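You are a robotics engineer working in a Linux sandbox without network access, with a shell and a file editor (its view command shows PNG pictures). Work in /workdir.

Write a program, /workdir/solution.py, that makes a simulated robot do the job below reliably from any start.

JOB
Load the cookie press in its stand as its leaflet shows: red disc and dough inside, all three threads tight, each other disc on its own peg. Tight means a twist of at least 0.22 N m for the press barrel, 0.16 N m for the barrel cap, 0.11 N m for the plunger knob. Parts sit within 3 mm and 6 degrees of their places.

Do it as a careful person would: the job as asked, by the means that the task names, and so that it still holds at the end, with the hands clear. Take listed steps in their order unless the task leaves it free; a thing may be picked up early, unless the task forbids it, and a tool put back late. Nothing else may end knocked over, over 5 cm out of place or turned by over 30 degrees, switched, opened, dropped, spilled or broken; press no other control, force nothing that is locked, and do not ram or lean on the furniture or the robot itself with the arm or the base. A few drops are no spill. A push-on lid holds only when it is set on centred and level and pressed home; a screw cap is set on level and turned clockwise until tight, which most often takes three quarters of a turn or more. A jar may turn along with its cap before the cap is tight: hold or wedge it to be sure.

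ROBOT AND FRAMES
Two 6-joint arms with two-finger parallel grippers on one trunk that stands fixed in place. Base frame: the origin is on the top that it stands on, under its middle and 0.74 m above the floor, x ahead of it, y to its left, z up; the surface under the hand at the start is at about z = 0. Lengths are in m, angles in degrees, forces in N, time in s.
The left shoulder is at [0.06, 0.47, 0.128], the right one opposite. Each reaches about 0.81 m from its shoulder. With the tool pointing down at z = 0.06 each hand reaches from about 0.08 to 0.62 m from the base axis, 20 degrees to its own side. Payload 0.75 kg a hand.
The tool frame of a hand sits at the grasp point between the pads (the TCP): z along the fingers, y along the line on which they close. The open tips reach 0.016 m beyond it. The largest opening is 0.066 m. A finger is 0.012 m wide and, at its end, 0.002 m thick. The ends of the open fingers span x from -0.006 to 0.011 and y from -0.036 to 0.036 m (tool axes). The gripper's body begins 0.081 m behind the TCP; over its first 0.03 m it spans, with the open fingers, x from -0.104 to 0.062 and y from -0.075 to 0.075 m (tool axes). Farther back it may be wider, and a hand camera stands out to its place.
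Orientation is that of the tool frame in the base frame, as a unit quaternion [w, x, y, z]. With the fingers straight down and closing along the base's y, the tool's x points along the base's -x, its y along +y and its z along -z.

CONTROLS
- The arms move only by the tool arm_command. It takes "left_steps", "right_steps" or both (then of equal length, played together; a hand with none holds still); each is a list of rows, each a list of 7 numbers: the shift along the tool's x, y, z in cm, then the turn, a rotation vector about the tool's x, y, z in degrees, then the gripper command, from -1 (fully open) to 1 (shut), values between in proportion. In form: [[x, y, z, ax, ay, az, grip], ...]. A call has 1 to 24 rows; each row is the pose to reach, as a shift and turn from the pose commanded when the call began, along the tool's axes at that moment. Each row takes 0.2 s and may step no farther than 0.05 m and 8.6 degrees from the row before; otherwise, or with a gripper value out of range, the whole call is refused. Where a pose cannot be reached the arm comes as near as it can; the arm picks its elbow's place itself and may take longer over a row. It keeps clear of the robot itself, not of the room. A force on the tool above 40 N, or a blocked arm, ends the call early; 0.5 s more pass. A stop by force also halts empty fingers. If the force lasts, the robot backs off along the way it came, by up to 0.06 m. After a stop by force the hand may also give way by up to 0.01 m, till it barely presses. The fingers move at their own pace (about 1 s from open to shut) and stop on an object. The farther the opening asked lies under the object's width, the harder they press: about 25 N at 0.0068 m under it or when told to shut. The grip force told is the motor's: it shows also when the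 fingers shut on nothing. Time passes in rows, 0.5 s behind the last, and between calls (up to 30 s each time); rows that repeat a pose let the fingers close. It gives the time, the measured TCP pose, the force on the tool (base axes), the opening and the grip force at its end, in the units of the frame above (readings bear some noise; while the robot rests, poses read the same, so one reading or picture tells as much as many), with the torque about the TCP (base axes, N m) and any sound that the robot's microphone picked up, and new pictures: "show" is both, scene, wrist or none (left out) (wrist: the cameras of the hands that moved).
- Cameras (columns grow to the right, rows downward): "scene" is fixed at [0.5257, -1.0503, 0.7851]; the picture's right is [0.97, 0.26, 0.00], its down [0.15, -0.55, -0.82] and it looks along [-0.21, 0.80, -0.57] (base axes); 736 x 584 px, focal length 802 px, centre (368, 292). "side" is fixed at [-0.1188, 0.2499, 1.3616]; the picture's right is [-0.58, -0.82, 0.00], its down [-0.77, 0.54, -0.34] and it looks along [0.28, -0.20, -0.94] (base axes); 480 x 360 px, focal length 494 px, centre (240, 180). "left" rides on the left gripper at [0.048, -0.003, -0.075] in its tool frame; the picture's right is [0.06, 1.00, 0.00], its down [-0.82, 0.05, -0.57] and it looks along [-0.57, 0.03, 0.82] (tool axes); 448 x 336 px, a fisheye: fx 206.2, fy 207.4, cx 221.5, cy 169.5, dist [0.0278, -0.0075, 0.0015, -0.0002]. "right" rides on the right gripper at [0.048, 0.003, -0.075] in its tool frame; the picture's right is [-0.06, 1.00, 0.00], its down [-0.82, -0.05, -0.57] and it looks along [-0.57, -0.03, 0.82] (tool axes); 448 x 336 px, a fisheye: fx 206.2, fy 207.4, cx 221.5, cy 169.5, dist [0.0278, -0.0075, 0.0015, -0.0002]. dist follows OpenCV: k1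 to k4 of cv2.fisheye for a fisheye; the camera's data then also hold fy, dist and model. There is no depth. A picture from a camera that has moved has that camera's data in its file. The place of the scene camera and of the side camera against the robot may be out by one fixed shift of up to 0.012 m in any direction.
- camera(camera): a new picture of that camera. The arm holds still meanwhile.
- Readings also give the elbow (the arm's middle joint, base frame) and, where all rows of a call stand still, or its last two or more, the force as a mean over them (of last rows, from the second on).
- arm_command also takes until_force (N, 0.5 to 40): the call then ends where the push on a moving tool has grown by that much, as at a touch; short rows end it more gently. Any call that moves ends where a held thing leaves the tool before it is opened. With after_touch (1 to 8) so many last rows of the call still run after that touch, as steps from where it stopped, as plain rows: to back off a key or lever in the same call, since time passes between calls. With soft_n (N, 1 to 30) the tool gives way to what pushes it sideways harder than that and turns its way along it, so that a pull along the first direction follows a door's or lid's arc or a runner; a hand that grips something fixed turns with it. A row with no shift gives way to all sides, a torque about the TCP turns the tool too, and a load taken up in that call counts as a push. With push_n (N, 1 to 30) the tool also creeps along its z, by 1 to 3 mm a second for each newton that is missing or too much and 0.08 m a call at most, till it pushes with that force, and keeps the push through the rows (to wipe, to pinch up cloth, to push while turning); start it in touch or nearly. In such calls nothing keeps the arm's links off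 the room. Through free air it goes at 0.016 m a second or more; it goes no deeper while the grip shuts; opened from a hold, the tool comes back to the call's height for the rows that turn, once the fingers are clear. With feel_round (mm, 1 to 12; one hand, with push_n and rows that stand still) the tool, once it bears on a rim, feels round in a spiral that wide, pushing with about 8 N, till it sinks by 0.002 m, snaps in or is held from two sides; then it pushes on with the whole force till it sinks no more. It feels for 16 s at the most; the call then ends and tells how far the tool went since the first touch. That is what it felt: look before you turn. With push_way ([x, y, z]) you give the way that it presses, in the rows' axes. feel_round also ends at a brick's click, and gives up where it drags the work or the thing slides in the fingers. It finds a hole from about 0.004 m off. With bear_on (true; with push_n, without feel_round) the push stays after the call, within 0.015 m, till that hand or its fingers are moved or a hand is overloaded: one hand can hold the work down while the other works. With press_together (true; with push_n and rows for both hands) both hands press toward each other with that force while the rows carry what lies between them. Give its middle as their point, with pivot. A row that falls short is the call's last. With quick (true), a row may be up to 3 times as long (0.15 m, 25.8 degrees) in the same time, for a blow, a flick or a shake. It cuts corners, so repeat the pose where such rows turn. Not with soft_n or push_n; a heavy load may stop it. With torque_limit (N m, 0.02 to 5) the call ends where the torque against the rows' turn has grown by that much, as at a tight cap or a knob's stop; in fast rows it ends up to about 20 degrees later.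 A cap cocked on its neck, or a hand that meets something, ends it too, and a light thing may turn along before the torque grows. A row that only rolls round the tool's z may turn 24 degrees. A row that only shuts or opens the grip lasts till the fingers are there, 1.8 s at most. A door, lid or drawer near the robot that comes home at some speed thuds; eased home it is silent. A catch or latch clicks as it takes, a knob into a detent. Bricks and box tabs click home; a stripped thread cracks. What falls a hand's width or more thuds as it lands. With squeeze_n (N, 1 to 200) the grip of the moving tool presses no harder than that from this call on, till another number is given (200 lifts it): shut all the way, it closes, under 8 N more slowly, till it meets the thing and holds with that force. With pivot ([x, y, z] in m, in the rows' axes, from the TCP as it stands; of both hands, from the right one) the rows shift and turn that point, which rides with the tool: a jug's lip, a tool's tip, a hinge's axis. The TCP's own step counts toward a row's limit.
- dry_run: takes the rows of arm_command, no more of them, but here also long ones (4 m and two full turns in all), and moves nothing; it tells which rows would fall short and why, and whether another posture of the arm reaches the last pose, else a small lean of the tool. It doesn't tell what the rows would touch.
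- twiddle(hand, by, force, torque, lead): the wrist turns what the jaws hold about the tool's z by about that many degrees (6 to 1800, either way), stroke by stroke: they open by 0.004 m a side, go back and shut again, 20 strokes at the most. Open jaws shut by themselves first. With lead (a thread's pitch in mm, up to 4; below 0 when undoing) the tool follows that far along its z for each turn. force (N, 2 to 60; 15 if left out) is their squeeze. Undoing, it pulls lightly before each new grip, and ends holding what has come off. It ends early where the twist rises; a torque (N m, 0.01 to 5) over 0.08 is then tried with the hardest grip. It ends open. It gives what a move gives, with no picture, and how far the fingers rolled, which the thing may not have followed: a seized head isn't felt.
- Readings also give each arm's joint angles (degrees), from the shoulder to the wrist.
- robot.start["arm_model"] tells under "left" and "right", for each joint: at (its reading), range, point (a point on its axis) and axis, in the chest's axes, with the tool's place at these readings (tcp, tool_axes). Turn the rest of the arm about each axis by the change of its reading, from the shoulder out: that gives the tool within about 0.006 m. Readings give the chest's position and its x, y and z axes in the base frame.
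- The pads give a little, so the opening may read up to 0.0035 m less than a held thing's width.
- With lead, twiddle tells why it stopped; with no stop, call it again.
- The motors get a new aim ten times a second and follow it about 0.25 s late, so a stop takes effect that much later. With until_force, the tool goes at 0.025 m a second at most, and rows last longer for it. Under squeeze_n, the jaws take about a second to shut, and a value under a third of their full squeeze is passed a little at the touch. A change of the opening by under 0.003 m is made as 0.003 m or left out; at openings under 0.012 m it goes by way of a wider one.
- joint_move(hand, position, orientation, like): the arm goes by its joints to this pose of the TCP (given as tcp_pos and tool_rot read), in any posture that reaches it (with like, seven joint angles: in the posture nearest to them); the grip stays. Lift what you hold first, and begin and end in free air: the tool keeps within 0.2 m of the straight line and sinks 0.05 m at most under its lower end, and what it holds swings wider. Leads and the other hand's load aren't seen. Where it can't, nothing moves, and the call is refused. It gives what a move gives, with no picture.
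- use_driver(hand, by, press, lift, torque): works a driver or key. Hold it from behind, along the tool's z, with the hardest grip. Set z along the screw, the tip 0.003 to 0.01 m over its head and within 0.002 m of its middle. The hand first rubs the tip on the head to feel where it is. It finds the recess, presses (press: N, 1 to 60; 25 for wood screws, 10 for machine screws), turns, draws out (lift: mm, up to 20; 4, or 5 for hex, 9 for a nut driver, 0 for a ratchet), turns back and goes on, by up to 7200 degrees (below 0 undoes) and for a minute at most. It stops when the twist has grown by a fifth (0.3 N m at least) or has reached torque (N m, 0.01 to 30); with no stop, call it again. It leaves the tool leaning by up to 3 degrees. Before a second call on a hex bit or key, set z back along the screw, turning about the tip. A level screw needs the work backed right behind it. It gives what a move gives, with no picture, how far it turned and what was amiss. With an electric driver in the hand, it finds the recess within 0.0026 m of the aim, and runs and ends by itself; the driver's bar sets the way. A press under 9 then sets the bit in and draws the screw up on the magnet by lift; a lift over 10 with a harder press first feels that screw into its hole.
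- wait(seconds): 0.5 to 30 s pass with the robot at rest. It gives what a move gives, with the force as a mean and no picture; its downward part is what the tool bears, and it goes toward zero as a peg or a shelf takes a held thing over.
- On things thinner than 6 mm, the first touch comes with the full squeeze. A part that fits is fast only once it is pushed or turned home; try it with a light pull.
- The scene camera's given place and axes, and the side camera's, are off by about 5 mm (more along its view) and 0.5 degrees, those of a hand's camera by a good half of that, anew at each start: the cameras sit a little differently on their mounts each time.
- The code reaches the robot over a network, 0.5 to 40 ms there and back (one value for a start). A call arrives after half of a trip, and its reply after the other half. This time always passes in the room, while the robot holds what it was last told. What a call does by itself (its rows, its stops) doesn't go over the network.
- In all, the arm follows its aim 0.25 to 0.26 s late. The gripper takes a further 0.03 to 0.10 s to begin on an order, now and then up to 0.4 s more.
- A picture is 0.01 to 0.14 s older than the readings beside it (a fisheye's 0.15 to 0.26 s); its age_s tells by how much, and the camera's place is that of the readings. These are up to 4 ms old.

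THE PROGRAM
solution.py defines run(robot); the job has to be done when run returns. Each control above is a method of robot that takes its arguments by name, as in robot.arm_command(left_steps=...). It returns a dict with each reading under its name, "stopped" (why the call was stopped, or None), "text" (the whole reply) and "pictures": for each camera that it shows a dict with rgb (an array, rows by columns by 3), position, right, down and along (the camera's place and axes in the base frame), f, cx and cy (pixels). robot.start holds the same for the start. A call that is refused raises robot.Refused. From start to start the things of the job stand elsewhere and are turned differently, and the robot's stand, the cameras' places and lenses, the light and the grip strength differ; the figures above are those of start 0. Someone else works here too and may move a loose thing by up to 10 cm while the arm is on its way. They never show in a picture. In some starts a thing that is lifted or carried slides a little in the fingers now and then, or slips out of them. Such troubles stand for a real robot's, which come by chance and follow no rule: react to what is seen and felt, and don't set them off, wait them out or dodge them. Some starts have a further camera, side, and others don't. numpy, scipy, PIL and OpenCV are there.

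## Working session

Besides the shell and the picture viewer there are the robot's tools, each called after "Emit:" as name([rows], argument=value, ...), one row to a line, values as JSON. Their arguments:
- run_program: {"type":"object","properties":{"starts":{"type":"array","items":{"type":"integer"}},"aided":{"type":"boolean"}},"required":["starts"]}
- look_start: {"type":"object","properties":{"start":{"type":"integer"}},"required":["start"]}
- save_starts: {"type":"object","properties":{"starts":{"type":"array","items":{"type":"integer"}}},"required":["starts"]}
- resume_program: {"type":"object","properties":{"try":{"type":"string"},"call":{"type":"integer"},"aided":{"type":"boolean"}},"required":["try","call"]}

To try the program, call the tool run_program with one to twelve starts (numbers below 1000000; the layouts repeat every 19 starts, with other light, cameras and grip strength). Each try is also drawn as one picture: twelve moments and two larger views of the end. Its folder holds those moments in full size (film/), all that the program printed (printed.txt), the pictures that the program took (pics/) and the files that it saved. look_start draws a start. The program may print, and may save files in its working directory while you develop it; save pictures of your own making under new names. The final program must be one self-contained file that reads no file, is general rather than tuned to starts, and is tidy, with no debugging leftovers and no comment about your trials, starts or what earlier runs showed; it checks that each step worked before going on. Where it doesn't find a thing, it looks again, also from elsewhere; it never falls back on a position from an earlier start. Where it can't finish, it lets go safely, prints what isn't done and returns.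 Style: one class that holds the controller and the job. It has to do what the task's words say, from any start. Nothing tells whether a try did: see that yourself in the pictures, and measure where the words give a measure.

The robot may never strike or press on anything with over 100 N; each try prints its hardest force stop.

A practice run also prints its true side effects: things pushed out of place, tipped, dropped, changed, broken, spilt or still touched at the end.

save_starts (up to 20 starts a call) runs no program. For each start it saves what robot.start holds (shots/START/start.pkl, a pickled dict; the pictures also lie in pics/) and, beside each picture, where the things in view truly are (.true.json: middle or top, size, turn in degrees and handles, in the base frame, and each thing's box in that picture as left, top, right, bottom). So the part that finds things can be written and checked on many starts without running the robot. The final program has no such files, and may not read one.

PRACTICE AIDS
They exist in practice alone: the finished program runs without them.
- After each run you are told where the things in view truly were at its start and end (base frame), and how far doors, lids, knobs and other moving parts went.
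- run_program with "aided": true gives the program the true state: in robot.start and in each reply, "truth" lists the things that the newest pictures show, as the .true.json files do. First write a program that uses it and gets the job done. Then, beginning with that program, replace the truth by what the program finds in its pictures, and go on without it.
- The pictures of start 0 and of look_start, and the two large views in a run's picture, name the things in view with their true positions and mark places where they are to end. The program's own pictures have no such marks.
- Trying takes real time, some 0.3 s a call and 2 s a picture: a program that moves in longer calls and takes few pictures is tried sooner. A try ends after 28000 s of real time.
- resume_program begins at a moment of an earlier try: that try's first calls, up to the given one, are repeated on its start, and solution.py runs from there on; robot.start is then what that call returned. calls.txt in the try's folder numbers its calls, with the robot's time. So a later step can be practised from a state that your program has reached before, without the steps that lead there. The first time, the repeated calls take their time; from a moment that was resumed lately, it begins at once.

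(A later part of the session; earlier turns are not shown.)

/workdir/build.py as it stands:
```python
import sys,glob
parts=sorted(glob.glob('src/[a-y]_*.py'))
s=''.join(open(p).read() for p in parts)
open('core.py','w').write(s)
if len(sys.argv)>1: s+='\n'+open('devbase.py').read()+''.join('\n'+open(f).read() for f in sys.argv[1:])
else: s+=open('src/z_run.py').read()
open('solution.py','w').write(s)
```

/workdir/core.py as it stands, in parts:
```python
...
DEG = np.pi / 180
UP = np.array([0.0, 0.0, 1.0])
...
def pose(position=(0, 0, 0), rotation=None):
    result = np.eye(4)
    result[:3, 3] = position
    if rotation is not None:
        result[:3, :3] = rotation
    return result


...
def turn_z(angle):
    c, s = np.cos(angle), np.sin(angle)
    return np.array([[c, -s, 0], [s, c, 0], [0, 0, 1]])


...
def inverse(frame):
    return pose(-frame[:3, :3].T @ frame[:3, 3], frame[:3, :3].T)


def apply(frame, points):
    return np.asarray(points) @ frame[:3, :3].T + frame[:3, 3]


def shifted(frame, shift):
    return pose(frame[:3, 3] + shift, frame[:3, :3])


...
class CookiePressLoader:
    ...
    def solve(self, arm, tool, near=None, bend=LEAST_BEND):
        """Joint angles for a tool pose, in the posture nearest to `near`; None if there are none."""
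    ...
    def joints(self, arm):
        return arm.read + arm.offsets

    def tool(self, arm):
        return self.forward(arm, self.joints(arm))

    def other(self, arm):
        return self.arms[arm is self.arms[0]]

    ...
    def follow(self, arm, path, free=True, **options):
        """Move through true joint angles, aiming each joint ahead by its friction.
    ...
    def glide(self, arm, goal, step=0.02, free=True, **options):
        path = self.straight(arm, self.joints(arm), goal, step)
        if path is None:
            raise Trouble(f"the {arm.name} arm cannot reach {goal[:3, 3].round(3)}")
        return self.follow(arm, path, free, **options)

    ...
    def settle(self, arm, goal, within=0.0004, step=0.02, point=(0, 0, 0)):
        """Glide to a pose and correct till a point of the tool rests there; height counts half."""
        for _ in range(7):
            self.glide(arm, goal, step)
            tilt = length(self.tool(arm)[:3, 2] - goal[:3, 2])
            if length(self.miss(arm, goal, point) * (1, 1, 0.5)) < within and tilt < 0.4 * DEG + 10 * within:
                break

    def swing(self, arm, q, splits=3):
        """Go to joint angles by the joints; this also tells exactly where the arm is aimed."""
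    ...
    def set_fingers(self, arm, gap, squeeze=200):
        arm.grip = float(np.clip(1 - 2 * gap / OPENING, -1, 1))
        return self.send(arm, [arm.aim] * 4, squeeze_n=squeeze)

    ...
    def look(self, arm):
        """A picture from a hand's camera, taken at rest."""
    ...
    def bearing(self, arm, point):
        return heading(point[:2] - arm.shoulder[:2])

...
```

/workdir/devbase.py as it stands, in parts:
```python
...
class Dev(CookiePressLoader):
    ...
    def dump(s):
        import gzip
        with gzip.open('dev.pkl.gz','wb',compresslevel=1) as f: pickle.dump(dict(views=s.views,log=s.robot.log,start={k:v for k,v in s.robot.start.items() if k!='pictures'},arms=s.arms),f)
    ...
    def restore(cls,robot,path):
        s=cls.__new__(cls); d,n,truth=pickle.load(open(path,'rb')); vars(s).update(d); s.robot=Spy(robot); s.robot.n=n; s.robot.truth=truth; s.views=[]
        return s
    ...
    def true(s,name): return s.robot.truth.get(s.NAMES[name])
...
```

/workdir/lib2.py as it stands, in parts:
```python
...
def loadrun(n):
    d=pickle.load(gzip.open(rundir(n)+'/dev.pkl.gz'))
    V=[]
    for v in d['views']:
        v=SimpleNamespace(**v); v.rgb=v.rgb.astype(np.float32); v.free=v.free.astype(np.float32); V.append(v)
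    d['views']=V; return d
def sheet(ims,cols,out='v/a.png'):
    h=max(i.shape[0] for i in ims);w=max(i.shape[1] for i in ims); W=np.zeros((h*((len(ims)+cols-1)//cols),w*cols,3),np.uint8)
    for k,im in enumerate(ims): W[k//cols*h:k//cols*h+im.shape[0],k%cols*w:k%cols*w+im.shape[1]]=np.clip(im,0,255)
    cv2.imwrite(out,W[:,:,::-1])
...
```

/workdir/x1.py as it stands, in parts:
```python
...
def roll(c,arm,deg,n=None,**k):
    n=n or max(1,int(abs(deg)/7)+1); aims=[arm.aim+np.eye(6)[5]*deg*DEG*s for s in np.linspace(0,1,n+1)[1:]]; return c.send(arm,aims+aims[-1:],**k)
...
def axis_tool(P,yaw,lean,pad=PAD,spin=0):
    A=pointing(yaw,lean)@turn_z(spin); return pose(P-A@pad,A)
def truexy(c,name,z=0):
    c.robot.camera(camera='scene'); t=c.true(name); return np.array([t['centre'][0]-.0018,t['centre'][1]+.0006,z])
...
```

Emit:
resume_program(try="031_start0", call=732, aided=true)

```text
start 0: the program ran to its end; ended at 937 s after 133 calls; force stops 0; side effects: press plunger is still touched; press knob is still touched; picture: runs/032_start0/film.png
truly, at the start (base frame, m): press stand middle [0.207, -0.053, 0.028], turned 155.0 degrees; nose ring middle [0.43, 0.34, 0.01], turned -38.0 degrees; blue disc middle [0.234, -0.242, 0.016], turned -112.0 degrees; red disc middle [0.302, -0.269, 0.016], turned -112.0 degrees; green disc middle [0.371, -0.297, 0.016], turned -112.0 degrees; yellow disc middle [0.44, -0.324, 0.016], turned -112.0 degrees; chilled dough log middle [0.257, 0.248, 0.034], turned -75.0 degrees; press plunger middle [0.138, 0.116, 0.045], turned 68.0 degrees; press barrel middle [0.481, 0.205, 0.026], turned -3.0 degrees; barrel cap middle [0.26, 0.122, 0.009], turned 176.0 degrees; plunger knob middle [0.39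, 0.127, 0.016], turned -73.0 degrees; white saucer middle [0.257, 0.248, 0.007], turned -75.0 degrees; ribbed drainer middle [0.337, -0.283, 0.007], turned -112.0 degrees; press leaflet middle [0.634, -0.03, 0.133], turned -90.0 degrees
truly, at the end (base frame, m): press stand middle [0.209, -0.052, 0.028], turned 155.0 degrees; nose ring middle [0.271, -0.081, 0.032], turned -75.0 degrees; blue disc middle [0.234, -0.242, 0.016], turned -112.0 degrees; red disc middle [0.27, -0.08, 0.028], turned -93.0 degrees; green disc middle [0.371, -0.297, 0.016], turned -112.0 degrees; yellow disc middle [0.44, -0.324, 0.016], turned -112.0 degrees; chilled dough log middle [0.271, -0.084, 0.061], turned -139.0 degrees; press plunger middle [0.271, -0.083, 0.143], turned -20.0 degrees; press barrel middle [0.271, -0.082, 0.081], turned -83.0 degrees; barrel cap middle [0.271, -0.082, 0.128], turned -51.0 degrees; plunger knob middle [0.27, -0.084, 0.192], turned -135.0 degrees; ribbed drainer middle [0.337, -0.283, 0.007], turned -112.0 degrees; white saucer middle [0.257, 0.248, 0.007], turned -75.0 degrees; press leaflet middle [0.634, -0.03, 0.133], turned -90.0 degrees
p 38.5 | knob 147 0.173 t1 | plunger 29 0.094 t1
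 q6 144.0 lag 0.3 Mz 0.03 Fz -1.0 z 203.4 gap 38.5 | knob 51 0.173 t1 | plunger 29 0.094 t1
shut q6 -143.7 lag 0.0 Mz 0.01 Fz 1.2 z 203.5 gap 38.5 | knob 52 0.173 t1 | plunger 30 0.094 t1
 q6 -48.2 lag 0.5 Mz -0.02 Fz -0.2 z 204.1 gap 38.5 | knob -43 0.174 t1 | plunger 30 0.095 t1
stop q6 23.1 lag 1.2 Mz 0.07 Fz -0.5 z 204.8 gap 38.5 | knob -114 0.175 t1 | plunger 0 0.096 t1
== checkpoint knobtight call 835 t=916.4
2 gap 0.0111 l q6 -22.9 lag [-0.35 -0.05 -0.14] M [-0.02, -0.02, -0.07] F [0.1, -0.6, 0.8] | r q6 25.6 lag [ 0.01 -0.17  0.74] M [0.19, -0.01, 0.09] F [-1.5, 0.5, 0.0] | knob -117 0.175 plunger -3 0.096
4 gap 0.0111 l q6 -22.9 lag [-0.35 -0.04 -0.14] M [0.0, -0.05, -0.11] F [-0.5, -0.2, 0.2] | r q6 27.0 lag [-0.06 -0.17  1.34] M [0.02, 0.02, 0.1] F [1.2, 2.4, -0.5] | knob -118 0.175 plunger -4 0.097
6 gap 0.0111 l q6 -22.8 lag [-0.35 -0.04 -0.24] M [-0.01, -0.07, -0.12] F [0.5, 0.5, -0.2] | r q6 29.4 lag [-0.06 -0.24  0.94] M [0.07, 0.1, 0.13] F [-0.2, 0.9, -1.6] | knob -121 0.175 plunger -7 0.097
8 gap 0.0111 l q6 -22.8 lag [-0.35 -0.04 -0.24] M [-0.01, -0.03, -0.12] F [-0.5, -0.1, -0.2] | r q6 31.3 lag [-0.18 -0.17  1.04] M [0.06, 0.01, 0.14] F [0.2, 2.8, -1.8] | knob -123 0.175 plunger -8 0.097
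10 gap 0.0109 l q6 -22.8 lag [-0.35 -0.04 -0.24] M [-0.02, 0.0, -0.09] F [0.7, -0.2, 0.1] | r q6 33.2 lag [-0.18 -0.24  1.14] M [0.11, 0.04, 0.14] F [-0.3, 1.0, -3.5] | knob -125 0.175 plunger -10 0.097
12 gap 0.0109 l q6 -22.8 lag [-0.35  0.05 -0.24] M [0.0, -0.04, -0.1] F [-0.1, -0.2, 0.1] | r q6 35.3 lag [-0.18 -0.25  1.04] M [0.16, -0.01, 0.13] F [0.0, -0.3, -2.2] | knob -127 0.175 plunger -12 0.097
14 gap 0.0109 l q6 -22.8 lag [-0.35  0.06 -0.24] M [-0.02, -0.02, -0.08] F [0.3, -0.1, 1.1] | r q6 37.5 lag [-0.18 -0.25  0.84] M [0.16, -0.01, 0.13] F [-0.4, 0.6, -2.6] | knob -129 0.175 plunger -14 0.097
16 gap 0.0111 l q6 -22.8 lag [-0.37  0.03 -0.24] M [-0.03, -0.01, -0.05] F [-0.1, 0.4, 1.1] | r q6 39.5 lag [-0.17 -0.34  0.84] M [0.15, -0.02, 0.1] F [-0.2, 0.5, -4.4] | knob -131 0.176 plunger -16 0.097
18 gap 0.0111 l q6 -22.8 lag [-0.35 -0.07 -0.24] M [-0.01, -0.03, -0.07] F [0.3, -0.9, 1.4] | r q6 41.6 lag [-0.15 -0.14  0.74] M [0.14, -0.03, 0.08] F [0.5, 0.6, -4.1] | knob -133 0.175 plunger -19 0.097
20 gap 0.0111 l q6 -22.8 lag [-0.36 -0.07 -0.24] M [0.0, -0.04, -0.1] F [0.4, -1.5, 1.2] | r q6 43.3 lag [-0.15 -0.15  1.04] M [0.14, 0.0, 0.1] F [-0.8, 1.4, -1.7] | knob -135 0.176 plunger -20 0.097
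```

```bash
cd /workdir && head -n -9 runs/032_start0/printed.txt | cut -c1-230
```

```text
shut q6 -143.5 lag 0.1 Mz -0.02 Fz -0.5 z 207.2 gap 38.5 | knob 120 0.176 t1 | plunger 29 0.093 t1
 q6 -47.6 lag 0.2 Mz 0.01 Fz 0.0 z 208.2 gap 38.5 | knob 25 0.177 t1 | plunger 29 0.094 t1
 q6 48.4 lag 0.2 Mz 0.06 Fz -4.5 z 209.0 gap 38.5 | knob -71 0.178 t1 | plunger 29 0.096 t1
 q6 144.3 lag 0.3 Mz -0.02 Fz -4.8 z 210.3 gap 38.5 | knob -167 0.179 t0 | plunger 29 0.098 t0
shut q6 -143.9 lag -0.0 Mz -0.01 Fz -0.3 z 206.5 gap 38.2 | knob -167 0.177 t1 | plunger 30 0.096 t1
 q6 -48.2 lag 0.3 Mz 0.01 Fz -1.6 z 206.3 gap 38.2 | knob 98 0.177 t0 | plunger 29 0.096 t0
 q6 47.4 lag 0.7 Mz 0.06 Fz -0.3 z 205.9 gap 38.2 | knob 2 0.177 t1 | plunger 29 0.096 t0
 q6 143.6 lag 0.5 Mz 0.05 Fz -2.4 z 205.7 gap 38.2 | knob -94 0.176 t1 | plunger 29 0.096 t1
shut q6 -143.5 lag -0.2 Mz -0.02 Fz 0.0 z 206.7 gap 38.2 | knob -94 0.176 t0 | plunger 29 0.095 t0
 q6 -47.9 lag 0.2 Mz 0.02 Fz 0.0 z 207.3 gap 38.2 | knob 171 0.177 t1 | plunger 29 0.096 t1
 q6 47.8 lag 0.5 Mz 0.06 Fz 0.1 z 207.3 gap 38.2 | knob 75 0.177 t1 | plunger 29 0.097 t1
 q6 143.8 lag 0.5 Mz 0.04 Fz 0.6 z 207.8 gap 38.2 | knob -21 0.177 t0 | plunger 29 0.097 t0
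shut q6 -143.6 lag -0.1 Mz 0.01 Fz 1.7 z 205.1 gap 38.5 | knob -21 0.175 t1 | plunger 29 0.095 t1
 q6 -48.1 lag 0.4 Mz 0.02 Fz -0.2 z 204.7 gap 38.5 | knob -117 0.175 t1 | plunger 29 0.095 t1
 q6 47.7 lag 0.6 Mz 0.05 Fz -0.6 z 203.6 gap 38.5 | knob 147 0.173 t1 | plunger 29 0.094 t1
 q6 144.0 lag 0.3 Mz 0.03 Fz -1.0 z 203.4 gap 38.5 | knob 51 0.173 t1 | plunger 29 0.094 t1
shut q6 -143.7 lag 0.0 Mz 0.01 Fz 1.2 z 203.5 gap 38.5 | knob 52 0.173 t1 | plunger 30 0.094 t1
 q6 -48.2 lag 0.5 Mz -0.02 Fz -0.2 z 204.1 gap 38.5 | knob -43 0.174 t1 | plunger 30 0.095 t1
stop q6 23.1 lag 1.2 Mz 0.07 Fz -0.5 z 204.8 gap 38.5 | knob -114 0.175 t1 | plunger 0 0.096 t1
== checkpoint knobtight call 835 t=916.4
2 gap 0.0111 l q6 -22.9 lag [-0.35 -0.05 -0.14] M [-0.02, -0.02, -0.07] F [0.1, -0.6, 0.8] | r q6 25.6 lag [ 0.01 -0.17  0.74] M [0.19, -0.01, 0.09] F [-1.5, 0.5, 0.0] | knob -117 0.175 plunger -3 0.096
```

```bash
cd /workdir && cat > e4.py <<'EOF'
def probe(c,R,tag,N,step=3,n=6):
    lags=[];M=[];F=[]
    for k in range(n):
        r=roll(c,R,step); lags.append((R.aim-R.read)[5]/DEG); M.append(c.reply['right_wrist_torque'][2]); F.append(c.reply['right_wrist_force'][2]+c.reply['left_wrist_force'][2])
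    c.robot.camera(camera='scene')
    print(tag,'lag',np.round(lags,1),'Mz',np.mean(M).round(3),'Fsum',np.round(F),'z',round(c.tool(R)[2,3]*1000,1),' '.join(f"{n} {c.true(n)['yaw']:.0f} {c.true(n)['foot_top_z'][0]}" for n in N))
def run(robot):
    c=Dev.restore(robot,'/workdir/runs/032_start0/ck_knobtight.pkl'); L,R=c.arms
    try:
        N=['knob','plunger','dough','barrel']; P=truexy(c,'plunger')
        probe(c,R,'held',N); probe(c,R,'held fast',N,7,3)
        c.set_fingers(L,.03); probe(c,R,'free',N,3,4)
        c.set_fingers(R,.056); g=axis_tool(P+.191*UP,c.bearing(R,P),0,np.array([.001,0,.01]),-145*DEG); roll(c,R,-145-R.read[5]/DEG); c.settle(R,g,.0008); c.set_fingers(R,0)
        for z in (2,4,6,8,11):
            q=c.solve(R,shifted(g,-z*.001*UP)); q[5]=c.joints(R)[5]; c.follow(R,[q],free=False); probe(c,R,f'press {z}',N,3,4)
            c.set_fingers(L,0); probe(c,R,f'   + held',N,3,5); c.set_fingers(L,.03)
        c.set_fingers(R,.056)
    except Exception: traceback.print_exc(file=sys.stdout)
    c.dump()
EOF
python3 build.py x1.py e4.py
```

```text
(no output)
```

Emit:
resume_program(try="032_start0", call=835, aided=true)

```text
start 0: the program ran to its end; ended at 1012 s after 94 calls; force stops 0; side effects: none; picture: runs/033_start0/film.png
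truly, at the start (base frame, m): press stand middle [0.207, -0.053, 0.028], turned 155.0 degrees; nose ring middle [0.43, 0.34, 0.01], turned -38.0 degrees; blue disc middle [0.234, -0.242, 0.016], turned -112.0 degrees; red disc middle [0.302, -0.269, 0.016], turned -112.0 degrees; green disc middle [0.371, -0.297, 0.016], turned -112.0 degrees; yellow disc middle [0.44, -0.324, 0.016], turned -112.0 degrees; chilled dough log middle [0.257, 0.248, 0.034], turned -75.0 degrees; press plunger middle [0.138, 0.116, 0.045], turned 68.0 degrees; press barrel middle [0.481, 0.205, 0.026], turned -3.0 degrees; barrel cap middle [0.26, 0.122, 0.009], turned 176.0 degrees; plunger knob middle [0.39, 0.127, 0.016], turned -73.0 degrees; white saucer middle [0.257, 0.248, 0.007], turned -75.0 degrees; ribbed drainer middle [0.337, -0.283, 0.007], turned -112.0 degrees; press leaflet middle [0.634, -0.03, 0.133], turned -90.0 degrees
truly, at the end (base frame, m): press stand middle [0.211, -0.055, 0.028], turned 155.0 degrees; nose ring middle [0.273, -0.085, 0.032], turned -79.0 degrees; blue disc middle [0.234, -0.242, 0.016], turned -112.0 degrees; green disc middle [0.371, -0.297, 0.016], turned -112.0 degrees; yellow disc middle [0.44, -0.324, 0.016], turned -112.0 degrees; chilled dough log middle [0.272, -0.087, 0.061], turned -150.0 degrees; press plunger middle [0.272, -0.085, 0.136], turned 176.0 degrees; press barrel middle [0.273, -0.085, 0.081], turned -87.0 degrees; barrel cap middle [0.273, -0.085, 0.128], turned -54.0 degrees; plunger knob middle [0.272, -0.085, 0.185], turned 62.0 degrees; ribbed drainer middle [0.337, -0.283, 0.007], turned -112.0 degrees; white saucer middle [0.257, 0.248, 0.007], turned -75.0 degrees; press leaflet middle [0.634, -0.03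, 0.133], turned -90.0 degrees
held lag [0.8 1.  1.5 0.9 0.8 1.2] Mz 0.113 Fsum [ 1.  1.  0.  0.  1. -0.] z 205.1 knob -133 0.175 plunger -18 0.096 dough -139 0.031 barrel -83 0.031
held fast lag [0.7 1.2 0.7] Mz 0.11 Fsum [-0.  1.  1.] z 205.4 knob -154 0.175 plunger -40 0.097 dough -139 0.031 barrel -83 0.031
free lag [0.4 0.4 0.3 0.4] Mz 0.01 Fsum [-3. -2. -3. -4.] z 205.8 knob -166 0.176 plunger -52 0.097 dough -139 0.031 barrel -84 0.031
press 2 lag [0.2 0.3 0.2 0.5] Mz 0.03 Fsum [0. 1. 0. 2.] z 200.6 knob -177 0.168 plunger -62 0.09 dough -140 0.03 barrel -84 0.031
   + held lag [1.1 1.  0.6 0.3 0.4] Mz 0.062 Fsum [3. 4. 2. 0. 1.] z 200.5 knob 168 0.168 plunger -77 0.09 dough -141 0.03 barrel -85 0.031
press 4 lag [0.4 0.3 0.2 0.6] Mz 0.015 Fsum [1. 1. 1. 2.] z 199.9 knob 157 0.167 plunger -89 0.089 dough -142 0.03 barrel -86 0.031
   [884 arm_command t=965.0] stopped in row 2 (left hand): the held thing left the tool; the commanded pose is now the measured one
   + held lag [ 2.4  1.9  1.8  0.4 -0. ] Mz 0.168 Fsum [ 3.  4.  4.  4. -1.] z 200.6 knob 141 0.167 plunger -105 0.089 dough -143 0.03 barrel -86 0.031
press 6 lag [0.5 0.6 0.7 0.5] Mz 0.048 Fsum [8. 8. 8. 7.] z 198.9 knob 130 0.167 plunger -115 0.088 dough -144 0.03 barrel -87 0.031
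   [897 arm_command t=981.4] stopped in row 2 (left hand): the held thing left the tool; the commanded pose is now the measured one
   + held lag [ 2.2  0.2  0.3 -0.   0.5] Mz 0.06 Fsum [ 8.  7. 11.  3.  3.] z 196.3 knob 115 0.165 plunger -130 0.086 dough -146 0.029 barrel -87 0.031
press 8 lag [0.8 0.4 0.8 0.7] Mz 0.045 Fsum [13. 12. 11. 12.] z 197.3 knob 104 0.166 plunger -141 0.088 dough -147 0.03 barrel -87 0.031
   [907 arm_command t=990.5] stopped in row 3 (left hand): the held thing left the tool; the commanded pose is now the measured one
   + held lag [0.9 0.8 0.7 0.8 0.6] Mz 0.036 Fsum [1. 4. 4. 1. 5.] z 196.7 knob 89 0.166 plunger -157 0.087 dough -148 0.029 barrel -87 0.031
press 11 lag [0.6 0.8 0.8 0.7] Mz 0.035 Fsum [8. 5. 7. 4.] z 197.3 knob 77 0.167 plunger -168 0.088 dough -149 0.03 barrel -87 0.031
   + held lag [0.5 0.7 0.5 0.7 0.6] Mz 0.018 Fsum [0. 1. 8. 4. 4.] z 196.2 knob 62 0.166 plunger 176 0.088 dough -150 0.029 barrel -88 0.031
```

```bash
cd /workdir && cat >> x1.py <<'EOF'
def probe(c,R,tag,N,step=3,n=6):
    lags=[];M=[];F=[]
    for k in range(n):
        r=roll(c,R,step); lags.append((R.aim-R.read)[5]/DEG); M.append(c.reply[R.name+'_wrist_torque'][2]); F.append(c.reply[R.name+'_wrist_force'])
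    c.robot.camera(camera='scene'); L=c.other(R)
    print(tag,'lag',np.round(lags,1),round(np.mean(lags),2),'Mz',np.mean(M).round(3),'F',np.mean(F,0).round(),'gap',L.gap,c.reply[L.name+'_gripper_force'],' '.join(f"{n} {c.true(n)['yaw']:.0f} {c.true(n)['foot_top_z'][0]} t{c.true(n)['tilt']}" for n in N))
EOF
cat > e4.py <<'EOF'
def run(robot):
    c=Dev.restore(robot,'/workdir/runs/032_start0/ck_knobtight.pkl'); L,R=c.arms
    try:
        N=['knob','plunger']; P=truexy(c,'plunger')
        c.set_fingers(L,.03)
        c.set_fingers(R,.056); g=axis_tool(P+.191*UP,c.bearing(R,P),0,np.array([.001,0,.01]),-160*DEG); roll(c,R,-160-R.read[5]/DEG); c.settle(R,g,.0008); c.set_fingers(R,0)
        c.settle(R,shifted(g,.016*UP),.001); probe(c,R,'free',N)
        yaw=c.bearing(L,P)-15*DEG
        for depth in (.014,.010,.005,0,-.006,-.012,-.02,-.028):
            h=axis_tool(P+.16*UP,yaw,88*DEG,np.array([.002,0,depth])); c.settle(L,h,.001); c.set_fingers(L,0); c.set_fingers(L,0); probe(c,R,f'depth {depth}',N); c.set_fingers(L,.03)
        h=axis_tool(P+.16*UP,yaw,88*DEG,np.array([.002,0,.005])); c.settle(L,h,.001); c.set_fingers(L,0)
        for k in range(4):
            roll(c,L,2.5); probe(c,R,f'cock {2.5*(k+1)} {(L.aim-L.read)[5]/DEG:.1f}',N+['barrel'])
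        roll(c,L,-10); c.set_fingers(L,.03); c.set_fingers(R,.056)
    except Exception: traceback.print_exc(file=sys.stdout)
    c.dump()
EOF
python3 build.py x1.py e4.py
```

```text
(no output)
```

Emit:
resume_program(try="032_start0", call=835, aided=true)

```text
start 0: the program ran to its end; ended at 1074 s after 159 calls; force stops 0; side effects: none; picture: runs/034_start0/film.png
truly, at the start (base frame, m): press stand middle [0.207, -0.053, 0.028], turned 155.0 degrees; nose ring middle [0.43, 0.34, 0.01], turned -38.0 degrees; blue disc middle [0.234, -0.242, 0.016], turned -112.0 degrees; red disc middle [0.302, -0.269, 0.016], turned -112.0 degrees; green disc middle [0.371, -0.297, 0.016], turned -112.0 degrees; yellow disc middle [0.44, -0.324, 0.016], turned -112.0 degrees; chilled dough log middle [0.257, 0.248, 0.034], turned -75.0 degrees; press plunger middle [0.138, 0.116, 0.045], turned 68.0 degrees; press barrel middle [0.481, 0.205, 0.026], turned -3.0 degrees; barrel cap middle [0.26, 0.122, 0.009], turned 176.0 degrees; plunger knob middle [0.39, 0.127, 0.016], turned -73.0 degrees; white saucer middle [0.257, 0.248, 0.007], turned -75.0 degrees; ribbed drainer middle [0.337, -0.283, 0.007], turned -112.0 degrees; press leaflet middle [0.634, -0.03, 0.133], turned -90.0 degrees
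truly, at the end (base frame, m): press stand middle [0.213, -0.053, 0.028], turned 156.0 degrees; nose ring middle [0.275, -0.08, 0.032], turned -121.0 degrees; blue disc middle [0.234, -0.242, 0.016], turned -112.0 degrees; green disc middle [0.371, -0.297, 0.016], turned -112.0 degrees; yellow disc middle [0.44, -0.324, 0.016], turned -112.0 degrees; chilled dough log middle [0.274, -0.082, 0.061], turned 176.0 degrees; press plunger middle [0.275, -0.081, 0.136], turned 138.0 degrees; press barrel middle [0.275, -0.08, 0.081], turned -130.0 degrees; barrel cap middle [0.275, -0.08, 0.128], turned -97.0 degrees; plunger knob middle [0.275, -0.081, 0.185], turned 19.0 degrees; ribbed drainer middle [0.337, -0.283, 0.007], turned -112.0 degrees; white saucer middle [0.257, 0.248, 0.007], turned -75.0 degrees; press leaflet middle [0.634, -0.03, 0.133], turned -90.0 degrees
free lag [0.1 0.4 0.6 0.2 0.2 0.4] 0.28 Mz -0.015 F [-0. -1. -1.] gap 0.0301 0.1 knob -129 0.186 t1 plunger -15 0.107 t1
depth 0.014 lag [0.9 1.  1.2 0.9 0.8 0.9] 0.91 Mz 0.117 F [ 1.  2. -1.] gap 0.0109 25.4 knob -146 0.184 t1 plunger -32 0.106 t1
depth 0.01 lag [0.7 1.1 1.1 1.3 1.1 1.1] 1.03 Mz 0.108 F [-0.  2. -0.] gap 0.0109 25.2 knob -164 0.184 t1 plunger -49 0.106 t1
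depth 0.005 lag [0.2 0.2 0.5 0.3 0.6 0.8] 0.4 Mz 0.02 F [-1.  1.  1.] gap 0.0093 25.0 knob 178 0.186 t1 plunger -67 0.108 t1
depth 0 lag [0.8 1.1 0.7 0.6 0.6 0.7] 0.71 Mz 0.098 F [-1.  1. -0.] gap 0.0079 25.1 knob 160 0.185 t1 plunger -86 0.107 t1
depth -0.006 lag [1.2 0.8 0.6 0.7 0.9 0.7] 0.78 Mz 0.083 F [ 0.  2. -0.] gap 0.0073 24.6 knob 142 0.185 t1 plunger -104 0.106 t1
depth -0.012 lag [1.3 1.  1.  0.8 1.1 1. ] 1.0 Mz 0.112 F [0. 1. 1.] gap 0.0063 24.9 knob 125 0.185 t2 plunger -121 0.106 t2
depth -0.02 lag [1.1 1.3 0.9 1.3 1.2 1. ] 1.1 Mz 0.133 F [0. 1. 0.] gap 0.0046 25.3 knob 107 0.184 t3 plunger -139 0.106 t3
depth -0.028 lag [1.3 1.5 1.5 1.8 1.3 1.2] 1.4 Mz 0.158 F [1. 2. 3.] gap 0.0029 24.8 knob 89 0.184 t3 plunger -152 0.106 t3
cock 2.5 0.7 lag [1.1 0.9 1.  1.2 1.1 1.3] 1.06 Mz 0.118 F [1. 1. 1.] gap 0.0111 25.2 knob 71 0.183 t4 plunger -170 0.105 t4 barrel -89 0.031 t1
cock 5.0 1.1 lag [0.6 1.2 1.3 0.5 0.5 0.9] 0.8 Mz 0.07 F [1. 1. 1.] gap 0.0102 25.2 knob 53 0.183 t4 plunger 172 0.105 t4 barrel -97 0.031 t1
cock 7.5 2.2 lag [0.6 0.8 0.7 1.3 1.1 1.1] 0.9 Mz 0.073 F [-0.  1. -0.] gap 0.009 24.9 knob 35 0.183 t5 plunger 154 0.104 t5 barrel -112 0.031 t1
cock 10.0 3.4 lag [0.8 0.4 1.  0.9 0.8 1.1] 0.8 Mz 0.077 F [-1.  1.  0.] gap 0.0089 24.8 knob 18 0.182 t6 plunger 137 0.104 t6 barrel -130 0.031 t3
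```

```bash
cd /workdir && cat > e4.py <<'EOF'
def run(robot):
    c=Dev.restore(robot,'/workdir/runs/032_start0/ck_knobtight.pkl'); L,R=c.arms
    try:
        N=['knob','plunger','barrel']; P=truexy(c,'plunger')
        c.set_fingers(L,.03)
        g=axis_tool(P+.191*UP,c.bearing(R,P),0,np.array([.001,0,.01]),-160*DEG); yaw=c.bearing(L,P)-15*DEG
        for depth in (.012,.008,.006,.004,-.016,-.024,-.028,-.032,-.036):
            c.set_fingers(R,.056); c.swing(R,c.solve(R,shifted(g,.004*UP))); c.settle(R,g,.0008); c.set_fingers(R,0); c.settle(R,shifted(g,.014*UP),.001)
            h=axis_tool(P+.16*UP,yaw,88*DEG,np.array([.002,0,depth])); c.settle(L,h,.0007); c.set_fingers(L,0); c.set_fingers(L,0); g0=L.gap; probe(c,R,f'depth {depth} gap0 {g0}',N,4,8)
            print('      rod in tool',apply(inverse(c.tool(L)),truexy(c,'plunger',.16))*1000,c.reply['left_wrist_force'])
            if depth in(.012,-.028): c.look(L)
            c.set_fingers(L,.03); c.glide(R,c.tool(R)@pose((0,0,.012)),free=False); P=truexy(c,'barrel'); g[:2,3]=axis_tool(P,c.bearing(R,P),0,np.array([.001,0,.01]),-160*DEG)[:2,3]
        c.set_fingers(R,.056)
    except Exception: traceback.print_exc(file=sys.stdout)
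    c.dump()
EOF
python3 build.py x1.py e4.py
```

```text
(no output)
```

Emit:
resume_program(try="032_start0", call=835, aided=true)

```text
start 0: the program ran to its end; ended at 922 s after 9 calls; force stops 0; side effects: none; picture: runs/035_start0/film.png
truly, at the start (base frame, m): press stand middle [0.207, -0.053, 0.028], turned 155.0 degrees; nose ring middle [0.43, 0.34, 0.01], turned -38.0 degrees; blue disc middle [0.234, -0.242, 0.016], turned -112.0 degrees; red disc middle [0.302, -0.269, 0.016], turned -112.0 degrees; green disc middle [0.371, -0.297, 0.016], turned -112.0 degrees; yellow disc middle [0.44, -0.324, 0.016], turned -112.0 degrees; chilled dough log middle [0.257, 0.248, 0.034], turned -75.0 degrees; press plunger middle [0.138, 0.116, 0.045], turned 68.0 degrees; press barrel middle [0.481, 0.205, 0.026], turned -3.0 degrees; barrel cap middle [0.26, 0.122, 0.009], turned 176.0 degrees; plunger knob middle [0.39, 0.127, 0.016], turned -73.0 degrees; white saucer middle [0.257, 0.248, 0.007], turned -75.0 degrees; ribbed drainer middle [0.337, -0.283, 0.007], turned -112.0 degrees; press leaflet middle [0.634, -0.03, 0.133], turned -90.0 degrees
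truly, at the end (base frame, m): press stand middle [0.209, -0.052, 0.028], turned 155.0 degrees; nose ring middle [0.271, -0.081, 0.032], turned -75.0 degrees; blue disc middle [0.234, -0.242, 0.016], turned -112.0 degrees; green disc middle [0.371, -0.297, 0.016], turned -112.0 degrees; yellow disc middle [0.44, -0.324, 0.016], turned -112.0 degrees; chilled dough log middle [0.27, -0.083, 0.061], turned -139.0 degrees; press plunger middle [0.271, -0.081, 0.136], turned 3.0 degrees; press barrel middle [0.271, -0.081, 0.081], turned -83.0 degrees; barrel cap middle [0.271, -0.081, 0.128], turned -51.0 degrees; plunger knob middle [0.271, -0.081, 0.185], turned -111.0 degrees; ribbed drainer middle [0.337, -0.283, 0.007], turned -112.0 degrees; white saucer middle [0.257, 0.248, 0.007], turned -75.0 degrees; press leaflet middle [0.634, -0.03, 0.133], turned -90.0 degrees
 in call
           ~~~~~~~~~~~~^^
Refused: it found no way there; nothing moved

During handling of the above exception, another exception occurred:

Traceback (most recent call last):
  File "solution.py", line 536, in swing
    reply = self.robot.joint_move(
  File "solution.py", line 807, in g
    try: o=f(**k)
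           ~^^^^^
Refused: it found no way there; nothing moved

During handling of the above exception, another exception occurred:

Traceback (most recent call last):
  File "solution.py", line 536, in swing
    reply = self.robot.joint_move(
  File "solution.py", line 807, in g
    try: o=f(**k)
           ~^^^^^
Refused: it found no way there; nothing moved

The above exception was the direct cause of the following exception:

Traceback (most recent call last):
  File "solution.py", line 963, in run
    c.set_fingers(R,.056); c.swing(R,c.solve(R,shifted(g,.004*UP))); c.settle(R,g,.0008); c.set_fingers(R,0); c.settle(R,shifted(g,.014*UP),.001)
                           ~~~~~~~^^^^^^^^^^^^^^^^^^^^^^^^^^^^^^^^^
  File "solution.py", line 544, in swing
    self.swing(arm, stop, splits - 1)
    ~~~~~~~~~~^^^^^^^^^^^^^^^^^^^^^^^
  File "solution.py", line 544, in swing
    self.swing(arm, stop, splits - 1)
    ~~~~~~~~~~^^^^^^^^^^^^^^^^^^^^^^^
  File "solution.py", line 544, in swing
    self.swing(arm, stop, splits - 1)
    ~~~~~~~~~~^^^^^^^^^^^^^^^^^^^^^^^
  File "solution.py", line 542, in swing
    raise Trouble(f"the {arm.name} arm found no way: {refusal}") from refusal
<run_path>.Trouble: the right arm found no way: it found no way there; nothing moved
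```

```bash
cd /workdir && python3 - <<'EOF'
from lib2 import *
d=loadrun(35); V=d['views']
sheet([cv2.resize(np.clip(v.rgb*1.8,0,255).astype(np.uint8)[::-1,::-1],None,fx=2,fy=2,interpolation=cv2.INTER_CUBIC) for v in V],2)
EOF
```

```text
Traceback (most recent call last):
  File "<stdin>", line 3, in <module>
  File "/workdir/lib2.py", line 12, in sheet
    h=max(i.shape[0] for i in ims);w=max(i.shape[1] for i in ims); W=np.zeros((h*((len(ims)+cols-1)//cols),w*cols,3),np.uint8)
ValueError: max() iterable argument is empty
```

View /workdir/v/a.png

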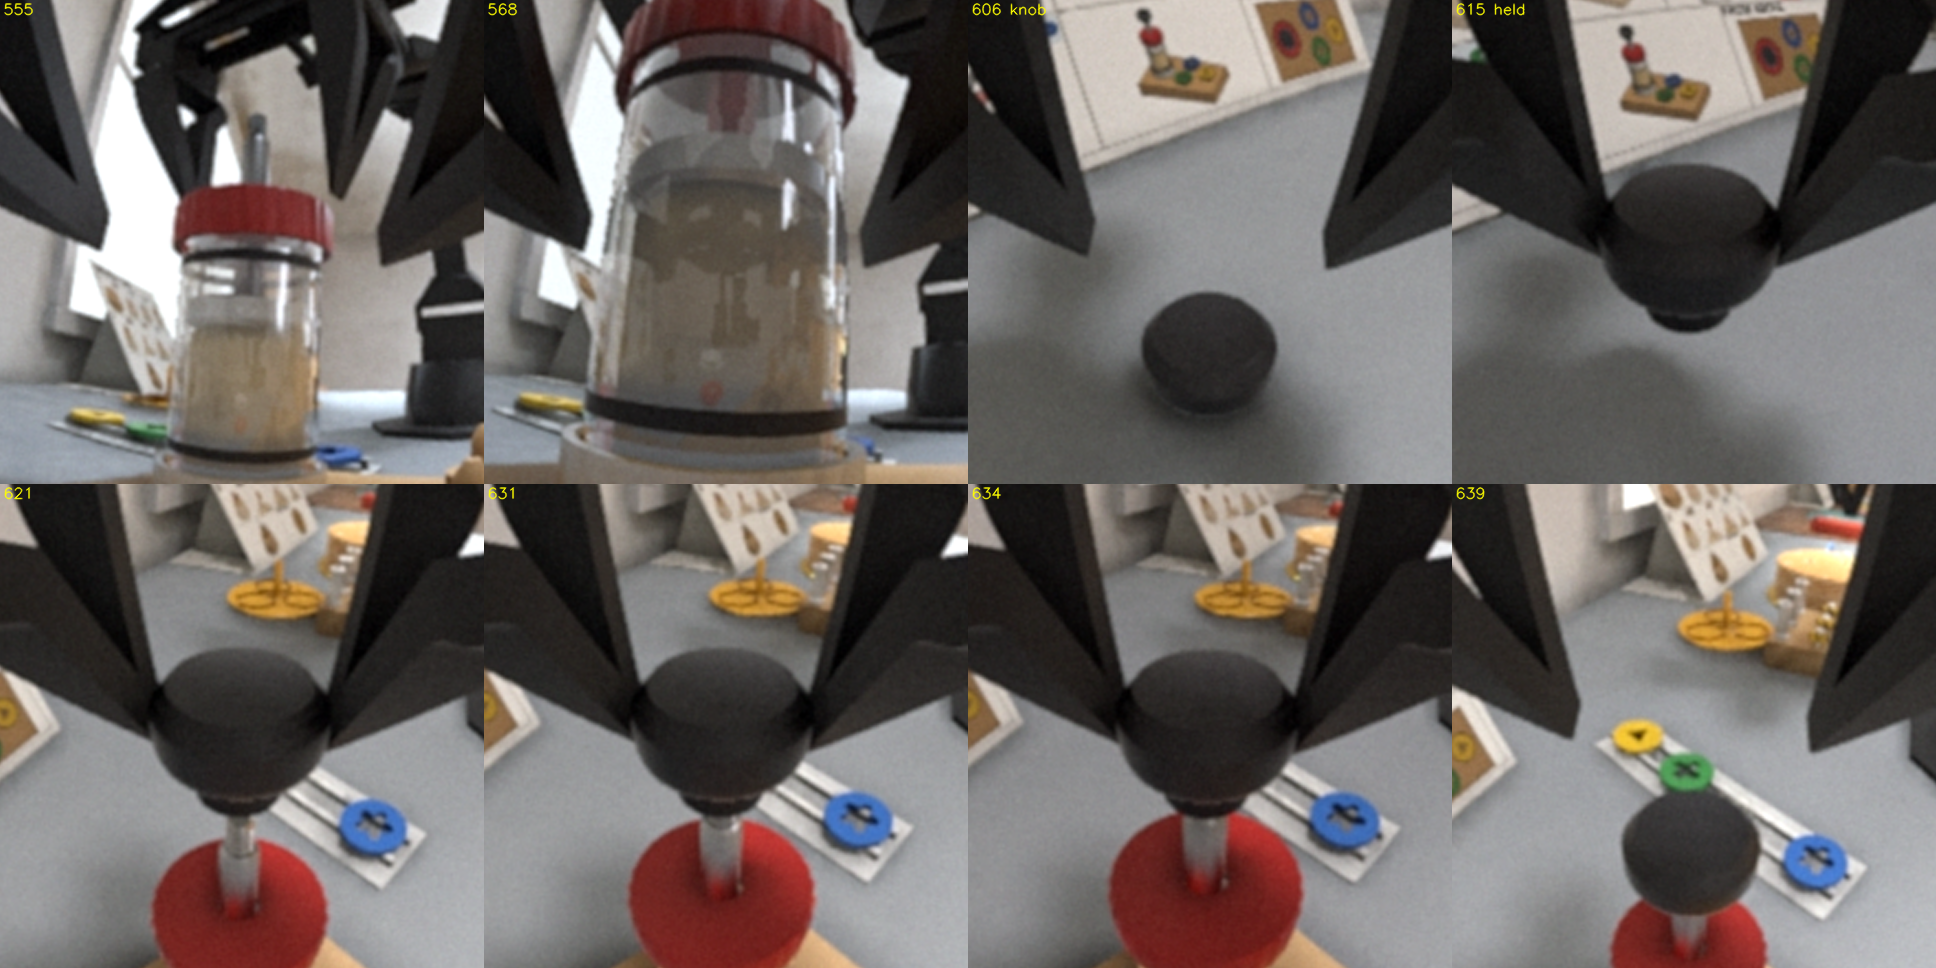

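```bash
cd /workdir && sed -i 's/c.swing(R,c.solve(R,shifted(g,.004\*UP)));/roll(c,R,-160-R.read[5]\/DEG);/; s/traceback.print_exc(file=sys.stdout)/traceback.print_exc(file=sys.stdout,chain=False)/' e4.py && python3 build.py x1.py e4.py
```

```text
(no output)
```

Emit:
resume_program(try="032_start0", call=835, aided=true)

```text
start 0: the program ran to its end; ended at 1147 s after 233 calls; force stops 0; side effects: none; picture: runs/036_start0/film.png
truly, at the start (base frame, m): press stand middle [0.207, -0.053, 0.028], turned 155.0 degrees; nose ring middle [0.43, 0.34, 0.01], turned -38.0 degrees; blue disc middle [0.234, -0.242, 0.016], turned -112.0 degrees; red disc middle [0.302, -0.269, 0.016], turned -112.0 degrees; green disc middle [0.371, -0.297, 0.016], turned -112.0 degrees; yellow disc middle [0.44, -0.324, 0.016], turned -112.0 degrees; chilled dough log middle [0.257, 0.248, 0.034], turned -75.0 degrees; press plunger middle [0.138, 0.116, 0.045], turned 68.0 degrees; press barrel middle [0.481, 0.205, 0.026], turned -3.0 degrees; barrel cap middle [0.26, 0.122, 0.009], turned 176.0 degrees; plunger knob middle [0.39, 0.127, 0.016], turned -73.0 degrees; white saucer middle [0.257, 0.248, 0.007], turned -75.0 degrees; ribbed drainer middle [0.337, -0.283, 0.007], turned -112.0 degrees; press leaflet middle [0.634, -0.03, 0.133], turned -90.0 degrees
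truly, at the end (base frame, m): press stand middle [0.209, -0.052, 0.028], turned 155.0 degrees; nose ring middle [0.271, -0.079, 0.032], turned -81.0 degrees; blue disc middle [0.234, -0.242, 0.016], turned -112.0 degrees; green disc middle [0.371, -0.297, 0.016], turned -112.0 degrees; yellow disc middle [0.44, -0.324, 0.016], turned -112.0 degrees; chilled dough log middle [0.27, -0.081, 0.061], turned -145.0 degrees; press plunger middle [0.271, -0.079, 0.136], turned 89.0 degrees; press barrel middle [0.271, -0.079, 0.081], turned -89.0 degrees; barrel cap middle [0.271, -0.079, 0.128], turned -57.0 degrees; plunger knob middle [0.271, -0.079, 0.185], turned -30.0 degrees; ribbed drainer middle [0.337, -0.283, 0.007], turned -112.0 degrees; press leaflet middle [0.634, -0.03, 0.133], turned -90.0 degrees; white saucer middle [0.257, 0.248, 0.007], turned -75.0 degrees
depth 0.012 gap0 0.0109 lag [1.1 1.1 1.3 1.1 0.8 1.2 1.  1.1] 1.05 Mz 0.101 F [-1.  0.  2.] gap 0.0109 25.2 knob -142 0.183 t1 plunger -28 0.104 t1 barrel -84 0.031 t0
      rod in tool [ 4.54  0.33 11.05] [0.5, -1.8, 0.2]
depth 0.008 gap0 0.0109 lag [0.8 0.8 0.8 1.2 0.9 0.6 0.9 1.2] 0.93 Mz 0.111 F [ 1.  2. -2.] gap 0.0111 24.8 knob -174 0.182 t0 plunger -59 0.104 t0 barrel -84 0.031 t2
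      rod in tool [ 2.73  0.57 11.05] [0.2, -1.2, -0.1]
depth 0.006 gap0 0.0103 lag [0.7 0.6 0.5 1.3 0.9 1.  1.  1.1] 0.86 Mz 0.094 F [-0.  1. -4.] gap 0.0085 24.5 knob 157 0.186 t1 plunger -85 0.108 t1 barrel -84 0.031 t1
      rod in tool [ 5.96  0.02 -0.22] [0.5, -1.1, 2.4]
depth 0.004 gap0 0.0109 lag [1.  1.  1.1 1.2 1.  1.  0.4 0.5] 0.92 Mz 0.086 F [ 1.  2. -3.] gap 0.0103 25.3 knob 125 0.186 t1 plunger -117 0.108 t1 barrel -86 0.031 t1
      rod in tool [5.25 0.66 3.56] [1.5, -3.2, 0.4]
depth -0.016 gap0 0.0053 lag [0.8 1.2 1.5 1.1 0.9 1.  1.1 1.2] 1.05 Mz 0.119 F [-1.  1.  3.] gap 0.0046 24.9 knob 95 0.183 t0 plunger -147 0.105 t0 barrel -86 0.031 t1
      rod in tool [  3.17  -0.3  -19.99] [1.4, -1.9, -0.2]
depth -0.024 gap0 0.0039 lag [0.9 0.9 1.4 1.8 1.4 1.9 1.9 2. ] 1.48 Mz 0.188 F [-1. -2.  3.] gap 0.0037 24.8 knob 65 0.183 t1 plunger -177 0.105 t2 barrel -87 0.031 t0
      rod in tool [  3.17   0.54 -24.93] [0.3, 0.2, 0.4]
depth -0.028 gap0 0.0032 lag [1.1 1.1 1.1 1.2 1.2 1.2 0.8 1.2] 1.14 Mz 0.13 F [0. 0. 0.] gap 0.0025 24.4 knob 35 0.186 t1 plunger 154 0.107 t1 barrel -89 0.031 t2
      rod in tool [  2.69   0.35 -30.11] [0.3, -4.7, 0.4]
depth -0.032 gap0 0.0021 lag [1.4 1.6 1.5 1.5 1.5 1.6 1.7 1.8] 1.57 Mz 0.22 F [-1. -2. -1.] gap 0.0016 24.8 knob 4 0.186 t1 plunger 123 0.107 t1 barrel -89 0.031 t0
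      rod in tool [  1.03   0.41 -33.81] [-0.4, 1.4, -0.5]
depth -0.036 gap0 0.0016 lag [1.6 1.5 1.7 1.8 1.5 1.8 2.  1.7] 1.74 Mz 0.21 F [-1. -2.  3.] gap 0.0016 24.7 knob -29 0.187 t1 plunger 89 0.108 t1 barrel -89 0.031 t0
      rod in tool [  1.32  -0.18 -35.29] [0.4, -1.1, -0.7]
```

```bash
cd /workdir && cat > e4.py <<'EOF'
def run(robot):
    c=Dev.restore(robot,'/workdir/runs/032_start0/ck_knobtight.pkl'); L,R=c.arms
    try:
        N=['knob','plunger','barrel']; P=truexy(c,'plunger')
        c.set_fingers(L,.03)
        g=axis_tool(P+.191*UP,c.bearing(R,P),0,np.array([.001,0,.01]),-60*DEG); yaw=c.bearing(L,P)-15*DEG
        for depth,back in ((-.034,1),(-.031,0),(-.038,0),(-.041,0),(-.034,1)):
            c.set_fingers(R,.056); roll(c,R,-60-R.read[5]/DEG); c.settle(R,g,.0008); c.set_fingers(R,0); c.settle(R,shifted(g,.022*UP),.001)
            h=axis_tool(P+.164*UP,yaw,88*DEG,np.array([.001,0,depth])); c.settle(L,h,.0007); c.set_fingers(L,0); c.set_fingers(L,0); g0=L.gap
            if back:
                for k in range(3): probe(c,R,f'  back',N,-1.5,4)
                for k in range(3): probe(c,R,f'  on',N,1.5,4)
            probe(c,R,f'depth {depth} gap0 {g0}',N,4,8)
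            print('      rod in tool',apply(inverse(c.tool(L)),truexy(c,'plunger',.164))*1000,c.reply['left_wrist_force'],c.reply['left_wrist_torque'])
            if back:
                c.look(L)
                for k in range(4): probe(c,R,f'  back',N,-1.5,4)
                for k in range(2): probe(c,R,f'  on',N,4,4)
            c.set_fingers(L,.03); c.settle(L,shifted(h,-.04*turn_z(yaw)[:,0]),.002); c.glide(R,c.tool(R)@pose((0,0,.02)),free=False); P=truexy(c,'barrel'); g[:2,3]=axis_tool(P,c.bearing(R,P),0,np.array([.001,0,.01]),-60*DEG)[:2,3]
        c.set_fingers(R,.056); c.set_fingers(R,.056); c.glide(R,shifted(g,.05*UP)); c.set_fingers(R,0);c.set_fingers(R,0); print(R.gap)
    except Exception: traceback.print_exc(file=sys.stdout,chain=False)
    c.dump()
EOF
python3 build.py x1.py e4.py
```

```text
(no output)
```

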